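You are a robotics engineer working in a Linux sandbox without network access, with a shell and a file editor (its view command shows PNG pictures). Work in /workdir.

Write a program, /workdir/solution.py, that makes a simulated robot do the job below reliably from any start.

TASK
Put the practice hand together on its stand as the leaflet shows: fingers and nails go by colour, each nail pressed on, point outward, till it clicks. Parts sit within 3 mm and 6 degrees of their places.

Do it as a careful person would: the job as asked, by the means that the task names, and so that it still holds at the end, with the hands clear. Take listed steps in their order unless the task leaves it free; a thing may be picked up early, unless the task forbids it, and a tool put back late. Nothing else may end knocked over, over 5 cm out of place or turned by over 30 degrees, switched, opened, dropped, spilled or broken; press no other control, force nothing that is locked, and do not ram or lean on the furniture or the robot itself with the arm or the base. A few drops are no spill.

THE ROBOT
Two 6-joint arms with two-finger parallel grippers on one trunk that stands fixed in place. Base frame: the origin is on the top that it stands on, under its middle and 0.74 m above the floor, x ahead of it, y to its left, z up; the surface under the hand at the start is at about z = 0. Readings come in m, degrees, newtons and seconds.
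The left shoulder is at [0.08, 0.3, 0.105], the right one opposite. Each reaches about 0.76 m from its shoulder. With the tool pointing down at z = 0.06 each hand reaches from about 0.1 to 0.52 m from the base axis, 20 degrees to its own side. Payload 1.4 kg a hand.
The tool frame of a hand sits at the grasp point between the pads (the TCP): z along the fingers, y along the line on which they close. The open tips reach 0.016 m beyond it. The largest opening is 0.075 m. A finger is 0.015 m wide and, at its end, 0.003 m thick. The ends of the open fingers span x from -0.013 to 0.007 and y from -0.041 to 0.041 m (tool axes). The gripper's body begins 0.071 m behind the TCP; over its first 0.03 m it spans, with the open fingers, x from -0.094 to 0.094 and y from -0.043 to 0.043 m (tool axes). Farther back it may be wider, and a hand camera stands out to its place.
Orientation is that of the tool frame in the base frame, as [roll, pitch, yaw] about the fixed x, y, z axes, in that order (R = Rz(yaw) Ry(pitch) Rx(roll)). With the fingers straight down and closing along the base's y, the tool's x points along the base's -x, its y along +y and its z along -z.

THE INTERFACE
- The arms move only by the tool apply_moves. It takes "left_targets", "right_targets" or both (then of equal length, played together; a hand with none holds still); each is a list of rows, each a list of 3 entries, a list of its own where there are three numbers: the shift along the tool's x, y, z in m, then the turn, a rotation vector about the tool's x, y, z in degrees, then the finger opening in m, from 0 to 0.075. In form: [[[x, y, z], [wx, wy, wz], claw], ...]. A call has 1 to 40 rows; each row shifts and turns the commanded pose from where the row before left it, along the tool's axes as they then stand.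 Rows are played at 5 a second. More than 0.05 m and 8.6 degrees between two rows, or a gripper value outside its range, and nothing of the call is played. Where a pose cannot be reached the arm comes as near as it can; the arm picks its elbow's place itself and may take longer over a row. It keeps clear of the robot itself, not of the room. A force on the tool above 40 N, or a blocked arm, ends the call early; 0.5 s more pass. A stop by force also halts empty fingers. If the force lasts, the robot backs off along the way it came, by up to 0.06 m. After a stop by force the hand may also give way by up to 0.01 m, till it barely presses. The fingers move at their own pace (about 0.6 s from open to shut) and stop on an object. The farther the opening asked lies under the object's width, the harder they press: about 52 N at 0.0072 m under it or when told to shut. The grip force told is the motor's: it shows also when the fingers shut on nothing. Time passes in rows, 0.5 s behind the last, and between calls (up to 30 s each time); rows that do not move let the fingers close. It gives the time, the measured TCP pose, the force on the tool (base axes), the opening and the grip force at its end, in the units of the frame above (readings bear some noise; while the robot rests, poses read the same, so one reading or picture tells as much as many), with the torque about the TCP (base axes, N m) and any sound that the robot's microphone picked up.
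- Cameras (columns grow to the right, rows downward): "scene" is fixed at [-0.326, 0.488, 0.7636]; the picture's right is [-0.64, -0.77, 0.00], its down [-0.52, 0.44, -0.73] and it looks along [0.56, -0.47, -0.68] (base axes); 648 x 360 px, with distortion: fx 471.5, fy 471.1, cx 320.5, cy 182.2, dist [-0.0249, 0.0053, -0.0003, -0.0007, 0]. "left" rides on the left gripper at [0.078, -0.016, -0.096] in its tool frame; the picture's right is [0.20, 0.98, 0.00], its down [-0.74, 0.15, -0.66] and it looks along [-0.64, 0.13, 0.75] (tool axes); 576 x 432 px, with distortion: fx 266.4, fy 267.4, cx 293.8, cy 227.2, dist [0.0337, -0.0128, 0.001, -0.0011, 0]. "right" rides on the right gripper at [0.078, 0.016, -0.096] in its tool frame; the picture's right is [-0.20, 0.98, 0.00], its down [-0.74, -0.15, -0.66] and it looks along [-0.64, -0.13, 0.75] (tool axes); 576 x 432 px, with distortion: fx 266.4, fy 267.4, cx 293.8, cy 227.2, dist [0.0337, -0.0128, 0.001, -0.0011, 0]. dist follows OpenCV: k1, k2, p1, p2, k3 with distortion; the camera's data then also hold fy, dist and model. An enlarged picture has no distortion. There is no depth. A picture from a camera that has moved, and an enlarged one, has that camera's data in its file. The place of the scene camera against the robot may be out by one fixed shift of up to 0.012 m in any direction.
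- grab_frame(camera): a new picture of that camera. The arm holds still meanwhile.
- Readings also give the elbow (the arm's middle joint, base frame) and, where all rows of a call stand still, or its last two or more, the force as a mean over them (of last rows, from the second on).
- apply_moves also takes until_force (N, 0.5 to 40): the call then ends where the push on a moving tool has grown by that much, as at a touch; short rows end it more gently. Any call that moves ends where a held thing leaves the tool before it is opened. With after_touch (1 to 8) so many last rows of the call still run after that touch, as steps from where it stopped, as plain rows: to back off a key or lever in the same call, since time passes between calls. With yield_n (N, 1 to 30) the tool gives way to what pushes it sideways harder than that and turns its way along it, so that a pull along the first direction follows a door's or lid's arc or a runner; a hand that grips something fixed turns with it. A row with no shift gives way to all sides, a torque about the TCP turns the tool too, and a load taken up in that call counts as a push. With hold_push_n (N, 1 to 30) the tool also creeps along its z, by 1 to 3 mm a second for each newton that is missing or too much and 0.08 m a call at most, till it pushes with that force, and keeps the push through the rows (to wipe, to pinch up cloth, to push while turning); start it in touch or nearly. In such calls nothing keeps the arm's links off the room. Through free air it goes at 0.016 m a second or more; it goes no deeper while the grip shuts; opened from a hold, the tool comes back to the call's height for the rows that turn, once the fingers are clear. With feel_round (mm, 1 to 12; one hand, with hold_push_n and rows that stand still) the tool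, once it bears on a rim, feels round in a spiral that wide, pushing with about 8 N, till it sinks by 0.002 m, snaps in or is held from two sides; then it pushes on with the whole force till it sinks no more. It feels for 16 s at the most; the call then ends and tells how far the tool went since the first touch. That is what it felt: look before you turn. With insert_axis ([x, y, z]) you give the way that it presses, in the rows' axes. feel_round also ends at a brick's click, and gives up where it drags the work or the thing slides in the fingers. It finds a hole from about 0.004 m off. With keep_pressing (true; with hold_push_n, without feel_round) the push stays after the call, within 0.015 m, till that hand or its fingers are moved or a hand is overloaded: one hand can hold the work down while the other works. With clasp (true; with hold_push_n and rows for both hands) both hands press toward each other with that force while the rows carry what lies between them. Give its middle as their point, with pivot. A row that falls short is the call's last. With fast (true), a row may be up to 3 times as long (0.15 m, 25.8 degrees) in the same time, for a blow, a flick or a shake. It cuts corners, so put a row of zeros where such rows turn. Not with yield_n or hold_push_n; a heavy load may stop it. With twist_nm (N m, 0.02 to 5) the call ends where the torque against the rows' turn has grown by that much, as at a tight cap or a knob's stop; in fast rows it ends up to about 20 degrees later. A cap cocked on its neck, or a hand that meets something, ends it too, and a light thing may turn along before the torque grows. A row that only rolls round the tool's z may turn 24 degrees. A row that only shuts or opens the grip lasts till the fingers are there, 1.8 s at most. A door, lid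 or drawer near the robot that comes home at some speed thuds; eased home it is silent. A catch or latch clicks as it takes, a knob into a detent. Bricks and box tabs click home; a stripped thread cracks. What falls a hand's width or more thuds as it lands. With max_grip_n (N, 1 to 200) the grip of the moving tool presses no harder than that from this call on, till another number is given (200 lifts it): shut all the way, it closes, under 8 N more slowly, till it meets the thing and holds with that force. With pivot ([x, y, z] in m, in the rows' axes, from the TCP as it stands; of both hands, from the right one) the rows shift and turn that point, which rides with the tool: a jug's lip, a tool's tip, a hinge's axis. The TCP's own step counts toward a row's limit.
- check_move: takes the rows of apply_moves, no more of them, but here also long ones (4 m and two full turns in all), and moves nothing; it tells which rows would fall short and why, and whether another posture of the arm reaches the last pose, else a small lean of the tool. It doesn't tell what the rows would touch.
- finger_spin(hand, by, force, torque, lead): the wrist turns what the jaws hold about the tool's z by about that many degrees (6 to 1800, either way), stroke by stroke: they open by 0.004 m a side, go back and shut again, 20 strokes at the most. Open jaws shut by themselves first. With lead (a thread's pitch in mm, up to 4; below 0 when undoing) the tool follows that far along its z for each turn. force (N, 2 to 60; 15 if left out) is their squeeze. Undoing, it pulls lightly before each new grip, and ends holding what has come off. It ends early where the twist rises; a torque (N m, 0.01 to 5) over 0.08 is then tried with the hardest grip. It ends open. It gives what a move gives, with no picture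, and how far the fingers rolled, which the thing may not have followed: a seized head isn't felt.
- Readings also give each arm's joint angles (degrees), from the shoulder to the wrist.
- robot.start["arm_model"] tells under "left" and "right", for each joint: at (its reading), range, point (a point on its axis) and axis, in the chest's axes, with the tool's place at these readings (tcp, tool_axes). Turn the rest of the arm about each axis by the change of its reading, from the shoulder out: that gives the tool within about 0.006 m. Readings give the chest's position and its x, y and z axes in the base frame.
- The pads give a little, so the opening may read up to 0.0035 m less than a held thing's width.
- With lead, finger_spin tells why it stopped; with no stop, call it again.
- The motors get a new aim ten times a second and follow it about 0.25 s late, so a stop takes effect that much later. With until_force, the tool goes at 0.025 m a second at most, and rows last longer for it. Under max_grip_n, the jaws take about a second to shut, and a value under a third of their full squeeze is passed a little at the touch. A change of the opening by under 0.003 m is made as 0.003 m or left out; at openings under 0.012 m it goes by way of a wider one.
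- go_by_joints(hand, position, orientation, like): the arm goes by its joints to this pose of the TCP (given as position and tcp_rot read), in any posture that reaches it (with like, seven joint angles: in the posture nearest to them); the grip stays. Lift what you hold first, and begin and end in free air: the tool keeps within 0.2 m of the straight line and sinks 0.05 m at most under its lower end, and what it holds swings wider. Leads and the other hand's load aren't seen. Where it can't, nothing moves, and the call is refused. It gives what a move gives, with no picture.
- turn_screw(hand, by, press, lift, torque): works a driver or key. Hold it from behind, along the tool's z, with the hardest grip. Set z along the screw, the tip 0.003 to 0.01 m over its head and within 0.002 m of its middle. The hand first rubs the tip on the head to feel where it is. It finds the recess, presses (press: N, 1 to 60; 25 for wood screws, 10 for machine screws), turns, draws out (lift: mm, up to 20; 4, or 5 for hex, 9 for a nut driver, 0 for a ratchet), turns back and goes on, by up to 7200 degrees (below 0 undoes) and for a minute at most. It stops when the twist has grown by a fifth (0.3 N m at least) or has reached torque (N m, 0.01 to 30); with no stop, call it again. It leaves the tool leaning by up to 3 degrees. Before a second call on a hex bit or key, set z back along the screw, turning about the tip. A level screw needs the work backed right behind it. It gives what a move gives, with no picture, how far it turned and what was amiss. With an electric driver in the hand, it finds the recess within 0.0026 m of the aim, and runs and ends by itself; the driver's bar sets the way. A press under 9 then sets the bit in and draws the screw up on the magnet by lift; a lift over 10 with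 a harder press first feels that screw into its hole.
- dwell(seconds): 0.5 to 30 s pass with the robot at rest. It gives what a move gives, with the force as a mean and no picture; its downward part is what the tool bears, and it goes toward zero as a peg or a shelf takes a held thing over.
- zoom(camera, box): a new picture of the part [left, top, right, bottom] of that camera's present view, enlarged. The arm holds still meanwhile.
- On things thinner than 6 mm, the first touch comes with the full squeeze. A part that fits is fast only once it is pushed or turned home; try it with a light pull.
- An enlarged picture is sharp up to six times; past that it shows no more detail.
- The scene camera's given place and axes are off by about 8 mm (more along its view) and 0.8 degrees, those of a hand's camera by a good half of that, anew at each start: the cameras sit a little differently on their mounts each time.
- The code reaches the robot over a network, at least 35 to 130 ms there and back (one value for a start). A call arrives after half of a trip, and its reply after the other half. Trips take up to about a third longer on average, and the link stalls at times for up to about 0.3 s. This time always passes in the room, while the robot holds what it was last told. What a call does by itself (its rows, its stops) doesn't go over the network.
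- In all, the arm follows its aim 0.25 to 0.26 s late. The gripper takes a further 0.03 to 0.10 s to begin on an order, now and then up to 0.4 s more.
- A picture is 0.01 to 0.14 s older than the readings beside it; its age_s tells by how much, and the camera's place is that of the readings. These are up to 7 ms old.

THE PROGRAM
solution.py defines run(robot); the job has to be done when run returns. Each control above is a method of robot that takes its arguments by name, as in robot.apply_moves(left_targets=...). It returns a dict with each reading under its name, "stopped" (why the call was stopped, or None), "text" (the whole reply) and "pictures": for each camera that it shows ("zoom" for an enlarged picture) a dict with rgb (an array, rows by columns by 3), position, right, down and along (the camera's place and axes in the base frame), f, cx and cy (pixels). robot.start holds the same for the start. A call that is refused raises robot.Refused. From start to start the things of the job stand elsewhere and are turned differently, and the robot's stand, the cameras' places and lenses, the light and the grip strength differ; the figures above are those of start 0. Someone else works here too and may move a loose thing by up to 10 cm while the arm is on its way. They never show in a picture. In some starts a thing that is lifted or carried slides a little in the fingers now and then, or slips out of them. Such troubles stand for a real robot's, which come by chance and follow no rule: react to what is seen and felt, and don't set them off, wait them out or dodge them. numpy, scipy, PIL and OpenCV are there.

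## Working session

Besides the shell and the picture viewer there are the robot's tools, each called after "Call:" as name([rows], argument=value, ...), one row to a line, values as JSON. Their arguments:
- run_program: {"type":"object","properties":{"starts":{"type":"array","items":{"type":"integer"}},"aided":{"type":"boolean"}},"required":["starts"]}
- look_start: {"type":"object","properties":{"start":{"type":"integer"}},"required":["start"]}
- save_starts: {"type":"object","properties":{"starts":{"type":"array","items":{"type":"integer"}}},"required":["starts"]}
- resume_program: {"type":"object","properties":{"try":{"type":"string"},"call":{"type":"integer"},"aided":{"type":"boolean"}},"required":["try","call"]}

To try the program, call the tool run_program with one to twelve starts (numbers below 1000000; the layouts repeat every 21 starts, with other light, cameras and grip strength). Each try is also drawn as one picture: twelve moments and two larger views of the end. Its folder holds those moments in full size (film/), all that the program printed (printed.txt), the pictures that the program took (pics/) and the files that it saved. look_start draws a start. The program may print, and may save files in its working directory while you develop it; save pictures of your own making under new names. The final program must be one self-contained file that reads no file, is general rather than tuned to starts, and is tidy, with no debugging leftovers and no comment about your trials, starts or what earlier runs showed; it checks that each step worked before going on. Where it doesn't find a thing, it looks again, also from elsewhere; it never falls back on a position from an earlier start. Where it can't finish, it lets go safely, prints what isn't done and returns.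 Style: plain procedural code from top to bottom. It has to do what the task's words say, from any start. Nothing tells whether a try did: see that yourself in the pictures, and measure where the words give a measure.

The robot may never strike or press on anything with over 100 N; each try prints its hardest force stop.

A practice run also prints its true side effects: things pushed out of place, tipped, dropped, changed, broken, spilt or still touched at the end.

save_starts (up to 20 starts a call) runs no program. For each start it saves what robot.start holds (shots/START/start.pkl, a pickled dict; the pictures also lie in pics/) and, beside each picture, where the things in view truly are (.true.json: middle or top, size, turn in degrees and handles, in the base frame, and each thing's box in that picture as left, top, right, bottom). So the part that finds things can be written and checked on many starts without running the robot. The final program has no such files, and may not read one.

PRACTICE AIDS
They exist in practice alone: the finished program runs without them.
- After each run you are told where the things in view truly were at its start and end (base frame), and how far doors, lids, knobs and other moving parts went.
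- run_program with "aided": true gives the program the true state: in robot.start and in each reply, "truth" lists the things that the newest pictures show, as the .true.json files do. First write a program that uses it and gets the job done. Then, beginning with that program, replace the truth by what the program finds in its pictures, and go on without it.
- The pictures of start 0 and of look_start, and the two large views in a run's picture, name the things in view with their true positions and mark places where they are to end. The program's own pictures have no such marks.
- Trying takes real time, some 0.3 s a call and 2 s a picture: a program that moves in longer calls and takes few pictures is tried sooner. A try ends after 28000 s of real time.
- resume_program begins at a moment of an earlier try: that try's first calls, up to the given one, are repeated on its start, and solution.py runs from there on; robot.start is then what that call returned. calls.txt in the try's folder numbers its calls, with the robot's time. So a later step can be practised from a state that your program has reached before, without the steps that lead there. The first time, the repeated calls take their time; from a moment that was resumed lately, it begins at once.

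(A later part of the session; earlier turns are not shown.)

```bash
cd /workdir && wc -l src/*.py *.py | tail -60 && cat src/10_geometry.py src/20_shapes.py
```

```text
   125 src/40_filter.py
   248 src/50_seeing.py
   173 src/60_moving.py
   182 src/70_room.py
    57 src/75_finding.py
   138 src/80_planning.py
   249 src/85_handling.py
   115 src/86_helping.py
    53 src/90_job.py
    62 src/95_run.py
    34 ba1.py
    65 ba2.py
    11 ba3.py
    48 ba4.py
     9 ba5.py
    12 ba6.py
     4 build.py
    39 cal1.py
    56 cal2.py
    15 col1.py
    41 core.py
   107 dev.py
   218 e1.py
     7 ed.py
    52 ex.py
     8 g1.py
    57 g2.py
   103 hx.py
    22 kin.py
    65 lab.py
    13 ls2.py
    14 ls_truth.py
    38 m_fing.py
    45 m_nail.py
    54 m_nail2.py
    31 m_palm.py
    24 m_palm2.py
    17 m_stand.py
    65 mock.py
    14 mont.py
    21 off.py
     5 p1.py
    10 p2.py
    22 p3.py
    14 p4.py
    12 p5.py
    27 pr1.py
    31 r2.py
    18 r_fing.py
    37 refine.py
    21 rp1.py
     5 sol_chain.py
    26 solution.py
    30 sv1.py
    15 t1.py
    21 t2.py
    17 t3.py
    17 t4.py
     8 t5.py
  3446 total
"""Put the practice hand together on its stand: palm, then fingers, then nails.

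Poses are 4x4 matrices in metres. One Kalman filter holds the arms' joint errors, the
cameras' mounts and the poses of all things; every picture of a known shape refines it.
"""
from types import SimpleNamespace as Record

import cv2
import numpy as np
from scipy.interpolate import PchipInterpolator
from scipy.ndimage import grey_dilation
from scipy.spatial import ConvexHull
from scipy.spatial.transform import Rotation

MM = 0.001
DEG = np.pi / 180
X, Y, Z = 0, 1, 2
UP = np.array([0.0, 0.0, 1.0])


class Setback(Exception):
    """A step did not go as planned. The job looks again and goes on from what it finds."""


# ---------------------------------------------------------------- geometry

def shift(x=0.0, y=0.0, z=0.0):
    x, y, z = np.broadcast_arrays(x, y, z)
    pose = np.tile(np.eye(4), x.shape + (1, 1))
    pose[..., :3, 3] = np.stack([x, y, z], -1)
    return pose


def spin(axis, angle):
    angle = np.asarray(angle, float)
    pose = np.tile(np.eye(4), angle.shape + (1, 1))
    a, b = (axis + 1) % 3, (axis + 2) % 3
    pose[..., a, a] = pose[..., b, b] = np.cos(angle)
    pose[..., b, a] = np.sin(angle)
    pose[..., a, b] = -pose[..., b, a]
    return pose


def frame(axes, origin):
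    pose = np.eye(4)
    pose[:3, :3], pose[:3, 3] = axes, origin
    return pose


def inverse(pose):
    return np.linalg.inv(pose)


def carry(pose, points):
    """Points (n x 3) seen from the frame that the pose, or each of many poses, is given in."""
    return np.asarray(points, float) @ np.swapaxes(pose[..., :3, :3], -1, -2) + pose[..., None, :3, 3]


def nudged(pose, step):
    """The pose shifted and turned about its own origin by a six-vector in the outer axes."""
    step = np.asarray(step, float)
    turn = Rotation.from_rotvec(step[..., 3:].reshape(-1, 3)).as_matrix().reshape(step.shape[:-1] + (3, 3))
    result = pose + np.zeros(step.shape[:-1] + (4, 4))
    result[..., :3, :3] = turn @ pose[..., :3, :3]
    result[..., :3, 3] += step[..., :3]
    return result


def step_between(start, end):
    """The six-vector that nudges start into end."""
    turn = end[..., :3, :3] @ np.swapaxes(start[..., :3, :3], -1, -2)
    turn = Rotation.from_matrix(turn.reshape(-1, 3, 3)).as_rotvec().reshape(turn.shape[:-2] + (3,))
    return np.concatenate([end[..., :3, 3] - start[..., :3, 3], turn], -1)


def raised(pose, height):
    return shift(z=height) @ pose


def heading(pose):
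    """How far the pose's y axis is turned from the base's y axis, seen from above."""
    return np.arctan2(-pose[..., 0, 1], pose[..., 1, 1])


def length(vectors):
    return np.linalg.norm(vectors, axis=-1)


def unit(vectors):
    return vectors / np.maximum(length(vectors), 1e-12)[..., None]


def combinations(*ranges):
    return [values.ravel() for values in np.meshgrid(*ranges, indexing="ij")]


def ring(x, y, z, radius, count=20):
    angles = np.arange(count) * 2 * np.pi / count
    return np.c_[x + radius * np.cos(angles), y + radius * np.sin(angles), np.full(count, z)]


def box(xs, ys, zs):
    return np.stack(combinations(xs, ys, zs), -1).astype(float)


def prism(corners, bottom, top):
    return np.array([(x, y, z) for x, y in np.asarray(corners)[:, :2] for z in (bottom, top)], float)


def solid(corners):
    """The faces of the convex hull of corners in mm, as rows of outward normal and offset in m."""
    return np.unique(ConvexHull(np.asarray(corners) * MM).equations.round(6), axis=0)


def gap_to(faces, points):
    """About how far points lie outside a solid; below zero inside it."""
    return (points @ faces[:, :3].T + faces[:, 3]).max(-1)


def hides(faces, eye, points, margin):
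    """Whether a solid, grown by margin, lies between the eye and each point."""
    start = faces[:, :3] @ eye + faces[:, 3] - margin
    slope = (points - eye) @ faces[:, :3].T
    reach = -start / np.where(np.abs(slope) < 1e-12, 1e-12, slope)
    enters = np.where(slope < 0, reach, 0).max(-1)
    leaves = np.where(slope >= 0, reach, np.inf).min(-1)
    return (enters < leaves) & (enters < 1)


# ---------------------------------------------------------------- shapes
# Sizes in this section are in mm. A shape has solids, for sight lines and clearance, and
# marks: convex outlines that show in a picture as a step of a known tone.

COLOURS = ("red", "yellow", "green", "blue", "purple")
TONES = {"red": (2, -1, -1), "yellow": (1, 1, -2), "green": (-3, 2, 1), "blue": (-1, 0, 1),
         "purple": (1, -2, 1), "skin": (3, -1, -2), "dark": (-1, -1, -1), "bright": (1, 1, 1)}

PLATE_TOP = 12
PIN_TOP = 29
HOLDER_TOP = 5
POST_TOP = 20
PIN_MIDDLE = (8.5, -40.0)
HOLES = (-19.05, 19.05)
PALM_TOP = 20.8
WRIST_WIDTH = 47.9
DOTS = {"red": (-33.07, -1.42, 20.0), "yellow": (-26.41, 42.43, 19.75), "green": (-8.05, 47.83, 21.5),
        "blue": (9.97, 45.11, 21.55), "purple": (26.10, 35.71, 20.15)}
SOCKETS = {"red": (-45.2, 4.97, 62.2), "yellow": (-31.77, 55.55, 22.2), "green": (-9.13, 61.6, 4.5),
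           "blue": (13.03, 58.64, -12.8), "purple": (33.43, 47.48, -32.0)}
SLOT_PLACES = {"red": 45.6, "yellow": 65.5, "green": 74.9, "blue": 67.9, "purple": 51.5}
FINGER_WIDTHS = {"red": 17.6, "yellow": 17.1, "green": 17.2, "blue": 17.1, "purple": 16.0}
BED_TOP = 9
TAB_MIDDLE = -3.5
TAB_DEPTH = 5.8
TAB_WIDTH = 3


def mark(corners, tone, count, noise=0.1, keep=None):
    return Record(corners=np.asarray(corners, float) * MM, tone=unit(np.array(TONES[tone], float)),
                  count=count, noise=noise * MM, keep=keep)


def shape(solids, marks):
    parts = [np.asarray(part, float) * MM for part in solids]
    corners = np.vstack(parts)
    size = length(np.ptp(corners, axis=0))
    filled = np.vstack([start + share * (part - start) for part in parts for start in part[::max(len(part) // 6, 1)]
                        for share in (0.25, 0.5, 0.75, 1)])
    filled = filled[np.argsort(filled[:, Z], kind="stable")]
    spaced = np.unique(np.round(filled / (size / 9)), axis=0, return_index=True)[1]
    return Record(solids=[solid(part) for part in solids], parts=parts, marks=marks,
                  corners=corners[ConvexHull(corners).vertices], points=filled[spaced])


def middle_of(body):
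    return (body.shape.corners.min(0) + body.shape.corners.max(0)) / 2


def stand_shape():
    rim = np.vstack([ring(x, y, 0, 20) for x in (-87.5, 87.5) for y in (-106.5, 106.5)])
    plate = prism(rim, 0, PLATE_TOP - 0.5)
    x, y = PIN_MIDDLE
    pins = [box((x - 3.5, x + 3.5), (y + at - 3.5, y + at + 3.5), (PLATE_TOP, PIN_TOP - 2)) for at in HOLES]
    heads = [np.vstack([ring(x, y + at, PIN_TOP, 2.6), ring(x, y + at, PIN_TOP - 1.5, 4)]) for at in HOLES]
    return shape([plate] + pins, [mark(plate, "dark", 200, 0.6)] + [mark(head, "bright", 16, 0.3) for head in heads])


def holder_shape():
    plate = box((-110, 110), (-22, 22), (0, HOLDER_TOP))
    posts = [box((x - 4.5, x + 4.5), (-11, 4), (HOLDER_TOP, POST_TOP)) for x in range(-88, 89, 44)]
    return shape([plate] + posts, [mark(plate, "bright", 80, 0.6)])


def leaflet_shape():
    """A card folded like a tent, with its print toward -y."""
    return shape([[(x, y, z) for x in (-210, 210) for y, z in ((-96.5, 0), (96.5, 0), (-3, 265), (3, 265))]], [])


def trunk_shape():
    """The robot's post with the space behind it, and the foot and plate of each arm."""
    post = [prism(ring(0, 0, 0, 24), 0, 900), prism(ring(0, 0, 0, 46), 0, 60), box((-300, -90), (-200, 200), (0, 900))]
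    feet = [prism(ring(60, y, 0, 45), 0, 110) for y in (-300, 300)]
    plates = [box((20, 100), (y - 102, y + 102), (0, 20)) for y in (-300, 300)]
    return shape(post + feet + plates, [])


def palm_shape(width=WRIST_WIDTH):
    """The palm is soft: it is as much narrower as its wrist is squeezed."""
    wrist = box((-22.3, 22.3), (-74.5, -30), (0, 18))
    back = prism([(23, -33), (33, -21), (41, 46), (32, 57), (10, 67), (-14, 68), (-39, 58), (-40, 22), (-23, -33)], 0, 18)
    heel = prism([(-23, -33), (-57, 4), (-51, 14), (-40, 22), (0, 0)], 0, 18)
    squeeze = (min(width / WRIST_WIDTH, 1), 1, 1)
    dots = [mark(ring(*DOTS[colour], 4.06) * squeeze, colour, 16) for colour in COLOURS]
    holes = [mark(ring(0, y, PALM_TOP, 4.68) * squeeze, "dark", 16, 0.2) for y in HOLES]
    return shape([part * squeeze for part in (wrist, back, heel)], dots + holes)


def finger_section(y, width, top, insets):
    levels = (0, 0.08, 0.25, 0.5, 0.7, 0.85, 0.95, 1)
    return [(side * (width / 2 - inset), y, level * top) for level, inset in zip(levels, insets) for side in (-1, 1)]


def finger_shape(colour):
    """The origin lies under the ball's middle, with y toward the tip."""
    slot = SLOT_PLACES[colour]
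    levels = ((0, 3.5), (2, 5.5), (5, 6), (8, 6.25), (10, 6.35), (11.9, 6.15), (13.9, 5.3), (15.2, 3.2), (15.9, 0.5))
    ball = np.vstack([ring(0, 0, z, radius, 24) for z, radius in levels])
    neck = box((-4.1, 4.1), (4, 16), (0, 12))
    rounded, flat = (2.5, 1, 0.2, 0, 0.45, 1.8, 3.3, 4.5), (2.2, 1.4, 0.55, 0, 0, 0, 0, 1.9)
    body = finger_section(16, FINGER_WIDTHS[colour], 16.3, rounded) + finger_section(slot - 10.5, 16.7, 16.3, rounded)
    nose = ((-10.5, 16), (3, 16.2), (7, 14.9), (9.5, 12.3), (11.3, 4.8))
    tip = [corner for y, width in nose for corner in finger_section(slot + y, width, BED_TOP, flat)]
    return shape([ball, neck, body, tip], [
        mark(ball, colour, 32, 0.15, lambda at: at[:, Y] < 3.5 * MM),
        mark(box((-2, 2), (slot - 4.72, slot + 4.72), (BED_TOP,)), "dark", 28),
        mark(body, "skin", 40, 0.25, lambda at: np.abs(at[:, Y] / MM - (slot + 5.5) / 2) < (slot - 30) / 2),
        mark(tip, "skin", 40, 0.15, lambda at: at[:, Y] > (slot - 9) * MM)])


def nail_shell(steps, arcs):
    """Points on a nail's shell. The origin is the middle of its rim, with y toward the point."""
    stations = (0, 0.04, 0.12, 0.3, 0.55, 0.75, 0.9, 1)
    half_widths = (2.32, 5.04, 6.94, 7.65, 7.67, 7.01, 5.47, 2.65)
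    heights = (2.7, 4.91, 5.96, 6.37, 6.06, 5.73, 4.97, 2.97)
    along = (1 - np.cos(np.linspace(0, np.pi, steps)))[:, None] / 2
    around = np.linspace(-np.pi / 2, np.pi / 2, arcs)
    x = PchipInterpolator(stations, half_widths)(along) * np.sin(around)
    z = PchipInterpolator(stations, heights)(along) * np.abs(np.cos(around)) ** 0.65
    return np.stack(np.broadcast_arrays(x, 27.7 * (along - 0.5), z), -1).reshape(-1, 3)


def nail_shape(colour):
    tab = box((-TAB_WIDTH / 2, TAB_WIDTH / 2), (TAB_MIDDLE - 4.2, TAB_MIDDLE + 4.2), (-TAB_DEPTH, 0))
    return shape([nail_shell(7, 5), tab], [mark(nail_shell(19, 13), colour, 72, 0.12)])


def seat_on_stand():
    return shift(PIN_MIDDLE[X] * MM, PIN_MIDDLE[Y] * MM, PLATE_TOP * MM)


def seat_on_palm(colour):
    x, y, angle = SOCKETS[colour]
    return shift(x * MM, y * MM) @ spin(Z, angle * DEG)


def seat_on_finger(colour):
    return shift(0, (SLOT_PLACES[colour] - TAB_MIDDLE) * MM, BED_TOP * MM)


# A jaw's outline in the tool frame, as x, distance from its inner face, and z: down the outer
# edge on the camera's side, round the tip, and back up the slanted edge.
JAW_OUTLINE = np.array([(7.77, 15.38, -34), (7.48, 10.52, -22), (7.24, 7.13, -13.25), (6.93, 5.52, -3),
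                        (7.07, 2.33, 13.96), (6, 0, 14.47), (-5.2, -0.19, 13.74), (-26.9, 0.54, -11),
                        (-48.35, 2.11, -35)])
JAW_SLICES = ((14.3, -5, 2.3), (-3, -20, 5.5), (-13, -29, 7.2), (-34, -48, 15.4), (-71, -80, 24))
JAW_FRONT = 7.2
TIP = np.array([0, 0, 15.5]) * MM
CORNER = np.array([JAW_FRONT - 1, 0, 14.5]) * MM
WIDE_OPEN = 0.075
HOUSING = box((-94, 6), (-43, 43), (-130, -71))
GRIPPER_POINTS = np.vstack([box(np.linspace(-94, 6, 7), np.linspace(-45, 45, 7), (-71,)),
                            box((-94, -69, -44, -19, 6), (-45, -22, 0, 22, 45), (-105,)),
                            box((30, 55), (-20, 0, 20), (-110,)), box((72, 94), (-38, -19, 0, 19, 38), (-74,)),
                            box((110,), (-38, -19, 0, 19, 38), (-92, -115))]) * MM


def jaw_solids(opening):
    """The gripper's housing, and each jaw as a stack of wedges."""
    return [solid(HOUSING)] + [solid([(x, side * (opening / 2 / MM + y), z) for z, back, thick in pair
                                      for x in (back, JAW_FRONT) for y in (0, thick)])
                               for side in (-1, 1) for pair in zip(JAW_SLICES, JAW_SLICES[1:])]


def jaw_points(opening):
    """Points round both jaws, closest together at their ends."""
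    depths, backs, thicknesses = np.array(JAW_SLICES[::-1], float).T
    levels = ((TIP[Z] / MM, 4), (11.5, 2), (7, 3), (2, 2), (-4, 3), (-12, 2), (-22, 3), (-34, 2), (-52, 3))
    points = [(x, side * (opening / 2 / MM + y), z) for z, count in levels
              for x in np.linspace(np.interp(z, depths, backs), JAW_FRONT, count)
              for y in (0, np.interp(z, depths, thicknesses)) for side in (-1, 1)]
    return np.array(points) * MM
```

```bash
cd /workdir && cat src/30_arm.py src/40_filter.py
```

```text
# ---------------------------------------------------------------- arm model

UPPER_ARM = 0.264
FOREARM = (0.245, 0.06)
WRIST = 0.074
SHOULDER_OUT = 0.02
SHOULDER_HEIGHT = 0.105
FLANGE = spin(Y, np.pi / 2) @ shift(0.044, 0, 0.1663)
JOINT_LOW = np.array([-140, -22, 24, -84, -82, -114]) * DEG
JOINT_HIGH = np.array([140, 105, 142, 84, 82, 114]) * DEG
JOINT_RESERVE = 3 * DEG
LOOKOUT = np.array([0, -10, 70, 80, 0, 0]) * DEG
PERCH = np.array([0, -10, 48, 80, 0, 0]) * DEG
DOWN = spin(Y, np.pi)
LINK_RADIUS = 0.05
STIFFNESS = np.array([80, 80, 80, 10, 10, 10])
MASSES = (1.47, 0.98, 0.47, 0.40, 0.5)
# By joint: its give per N m of load, the play that the load takes up, the play that it trails by,
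# the band in which friction holds it, and the spread of its fixed and of its passing error.
GIVE = np.array([0, 0.05, 0, 0.37, 0.38, 0]) * DEG
LOADED_PLAY = np.array([0, 0, 0, 0.1, 0.12, 0]) * DEG
TRAILING_PLAY = np.array([0.17, 0.03, 0.02, 0.02, 0.05, 0.03]) * DEG
FRICTION_BAND = np.array([0.22, 0.45, 0.28, 0.2, 0.35, 0.35]) * DEG
BIAS_SPREAD = np.array([0.7, 0.8, 0.9, 2.5, 1.8, 2.5]) * DEG
SLACK_SPREAD = np.array([0.06, 0.04, 0.05, 0.1, 0.1, 0.2]) * DEG
USUAL_FOOTING = np.array([0, 0, -1.2 * MM, 0, -0.74 * DEG, 0])
FOOTING_SPREAD = np.array([15 * MM, 2.5 * MM, 3 * MM, 0.4 * DEG, 0.4 * DEG, 0])


def links(base, q):
    """The frames of shoulder, elbow, wrist, neck and tool at joint angles q (... x 6)."""
    q = np.moveaxis(np.asarray(q), -1, 0)
    shoulder = base @ spin(Z, q[0]) @ shift(SHOULDER_OUT) @ spin(Y, q[1])
    elbow = shoulder @ shift(z=UPPER_ARM) @ spin(Y, q[2] - np.pi / 2)
    wrist = elbow @ shift(FOREARM[0], 0, FOREARM[1]) @ spin(Y, q[3])
    neck = wrist @ shift(WRIST) @ spin(Z, -q[4])
    return shoulder, elbow, wrist, neck, neck @ spin(X, q[5]) @ FLANGE


def joints_for(base, tool):
    """Joint angles that put the tool at a pose, or at each of many; NaN where it is too far."""
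    neck = inverse(base) @ tool @ inverse(FLANGE)
    out = neck[..., :3, 3]
    swing = np.arctan2(out[..., Y], out[..., X])
    axes = spin(Z, -swing) @ neck
    pitch = np.arctan2(-axes[..., 2, 0], axes[..., 0, 0])
    pitch = np.where(pitch < -np.pi / 2, pitch + 2 * np.pi, pitch)
    radius = length(out[..., :2]) - SHOULDER_OUT - WRIST * np.cos(pitch)
    height = out[..., Z] + WRIST * np.sin(pitch)
    forearm = np.hypot(*FOREARM)
    cosine = (radius ** 2 + height ** 2 - UPPER_ARM ** 2 - forearm ** 2) / (2 * UPPER_ARM * forearm)
    bend = np.where(np.abs(cosine) < 1, np.arccos(np.clip(cosine, -1, 1)), np.nan)
    lean = np.arctan2(radius, height) - np.arctan2(forearm * np.sin(bend), UPPER_ARM + forearm * np.cos(bend))
    elbow = bend + np.arctan2(FOREARM[1], FOREARM[0])
    return np.stack([swing, lean, elbow, pitch + np.pi / 2 - lean - elbow,
                     np.arcsin(np.clip(-axes[..., 1, 0], -1, 1)),
                     np.arctan2(-axes[..., 1, 2], axes[..., 1, 1])], -1)


def joint_room(q):
    """How far the tightest joint is from its limit; below zero beyond it."""
    return np.nan_to_num(np.minimum(q - JOINT_LOW, JOINT_HIGH - q).min(-1), nan=-1.0)


def droop(base, q):
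    """How far each joint gives under the arm's own weight."""
    shoulder, elbow, wrist, neck, tool = links(base, q)
    places = [pose[..., :3, 3] for pose in (shoulder, elbow, wrist, neck)]
    middles = [(places[0] + places[1]) / 2, (places[1] + places[2]) / 2, 0.2 * places[2] + 0.8 * places[3],
               places[3] + 0.01 * tool[..., :3, Z], places[3] + 0.08 * tool[..., :3, Z]]
    axes = [shoulder[..., :3, Y]] * 3 + [-neck[..., :3, Z]]
    torques = np.zeros(np.shape(q))
    for joint, (place, axis) in enumerate(zip(places, axes)):
        lever = sum(mass * (middle - place) for mass, middle in zip(MASSES[joint:], middles[joint:]))
        torques[..., joint + 1] = (np.cross(lever, (0, 0, -9.81)) * axis).sum(-1)
    return GIVE * torques + LOADED_PLAY * np.tanh(torques / 0.05)


def joint_errors(arm, q, errors):
    """True minus read joint angles. An arm's errors are six biases, six slacks and a nudge of its base."""
    return errors[..., :6] + errors[..., 6:12] + droop(arm.base, q) + TRAILING_PLAY * arm.play


def true_links(arm, q, errors=None):
    """Where an arm's links truly are when its joints read q."""
    errors = arm.errors if errors is None else errors
    return links(nudged(arm.base, errors[..., 12:]), q + joint_errors(arm, q, errors))


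def tool_pose(arm, errors=None):
    return true_links(arm, arm.q, errors)[-1]


def readings_for(arm, tool):
    """What the joints have to read for the tool truly to be at a pose."""
    q = joints_for(nudged(arm.base, arm.errors[12:]), tool)
    return q - joint_errors(arm, q, arm.errors)

# ---------------------------------------------------------------- what is known, and how well

def claim_slots(job, spreads):
    """Make room in the filter for more unknowns."""
    first = len(job.covariance)
    job.covariance = np.pad(job.covariance, (0, len(spreads)))
    slots = np.arange(first, first + len(spreads))
    job.covariance[slots, slots] = np.square(spreads)
    return slots


def new_body(job, name, kind, form=None, colour=None):
    """Something with a pose: in the base frame, or in the tool frame while a hand has it."""
    body = Record(name=name, kind=kind, shape=form, colour=colour, pose=None, hand=None, seen=False,
                  seated=False, clicked=False, parent=None, seat=None, slots=claim_slots(job, np.zeros(6)))
    job.bodies.append(body)
    return body


def spread(x, y, z, about_x, about_y, about_z):
    """Standard deviations of a pose, given in mm and degrees."""
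    return np.array([x * MM, y * MM, z * MM, about_x * DEG, about_y * DEG, about_z * DEG])


def certainty(*deviations):
    """The information matrix for standard deviations of a pose in mm and degrees."""
    return np.diag(spread(*deviations) ** -2)


def assume(job, body, pose, spreads, hand=None):
    """Forget what was known of a body's pose and begin anew from a guess."""
    body.pose, body.hand = pose, hand
    job.covariance[body.slots, :] = job.covariance[:, body.slots] = 0
    job.covariance[body.slots, body.slots] = np.square(spreads)


def loosen(job, body, spreads, about=None):
    """Allow that a body has shifted, and turned about its origin or about a point in its outer frame."""
    changes = np.diag(spreads)
    if about is not None:
        changes[:, :3] += np.cross(changes[:, 3:], body.pose[:3, 3] - about)
    job.covariance[np.ix_(body.slots, body.slots)] += changes.T @ changes


def place_of(body, changes=None):
    """A body's pose in the base frame, if need be for each row of changes to the unknowns."""
    pose = body.pose if changes is None else nudged(body.pose, changes[..., body.slots])
    if body.hand is None:
        return pose
    errors = None if changes is None else body.hand.errors + changes[..., body.hand.slots]
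    return tool_pose(body.hand, errors) @ pose


def slopes_of(job, pose_for):
    """A pose that depends on the unknowns, and its slopes by them (6 x unknowns)."""
    poses = pose_for(np.vstack([np.zeros(len(job.covariance)), 1e-6 * np.eye(len(job.covariance))]))
    return poses[0], step_between(poses[0], poses[1:]).T / 1e-6


def rebase(job, body, pose_for, spreads, hand=None):
    """Give a body a pose that follows from other unknowns, keeping the ties between them."""
    pose, slopes = slopes_of(job, pose_for)
    ties = slopes @ job.covariance
    job.covariance[body.slots, :] = ties
    job.covariance[:, body.slots] = ties.T
    job.covariance[np.ix_(body.slots, body.slots)] = ties @ slopes.T + np.diag(np.square(spreads))
    body.pose, body.hand = pose, hand


def attach(job, body, arm, spreads):
    rebase(job, body, lambda changes: inverse(place_of(arm.jaws, changes)) @ place_of(body, changes), spreads, arm)
    arm.load = body


def detach(job, arm, spreads):
    body, arm.load = arm.load, None
    body.seen = False
    if body.kind == "palm":
        body.shape = palm_shape()
    rebase(job, body, lambda changes: place_of(body, changes), spreads)


def sighting(job, camera, body):
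    """A body's expected pose before a camera, with its slopes and covariance."""
    pose, slopes = slopes_of(job, lambda changes: inverse(place_of(camera, changes)) @ place_of(body, changes))
    return pose, slopes, slopes @ job.covariance @ slopes.T + 1e-12 * np.eye(6)


def apply_changes(job, changes):
    for arm in job.arms:
        arm.errors = arm.errors + changes[arm.slots]
    for body in job.bodies:
        if body.pose is not None:
            body.pose = nudged(body.pose, changes[body.slots])


def learn(job, camera, body, seen, information):
    """Take in a body's pose before a camera, known with this information matrix."""
    total = np.zeros(len(job.covariance))
    for _ in range(3):
        expected, slopes, prior = sighting(job, camera, body)
        gain = job.covariance @ slopes.T @ np.linalg.solve(np.eye(6) + information @ prior, information)
        changes = gain @ (step_between(expected, seen) + slopes @ total) - total
        apply_changes(job, changes)
        total += changes
    job.covariance -= gain @ slopes @ job.covariance
    job.covariance = (job.covariance + job.covariance.T) / 2


def note_joints(job, arm, path):
    """Follow an arm along read joint angles; what was learnt of its slack fades as it moves."""
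    path = np.vstack([arm.q, path])
    for turns in np.diff(path, axis=0):
        arm.play = np.clip(arm.play - turns / (0.15 * DEG), -1, 1)
    moved = np.maximum(np.abs(path - arm.q).max(0) - 0.06 * DEG, 0)
    kept = np.exp(-moved / (4 * DEG) - moved.sum() / (60 * DEG))
    slots = arm.slots[6:12]
    arm.errors[6:12] *= kept
    job.covariance[slots, :] *= kept[:, None]
    job.covariance[:, slots] *= kept
    job.covariance[slots, slots] += (1 - kept ** 2) * SLACK_SPREAD ** 2
    job.covariance[arm.slots[:6], arm.slots[:6]] += (0.015 * DEG) ** 2 * moved.sum()
    arm.q = path[-1]
```

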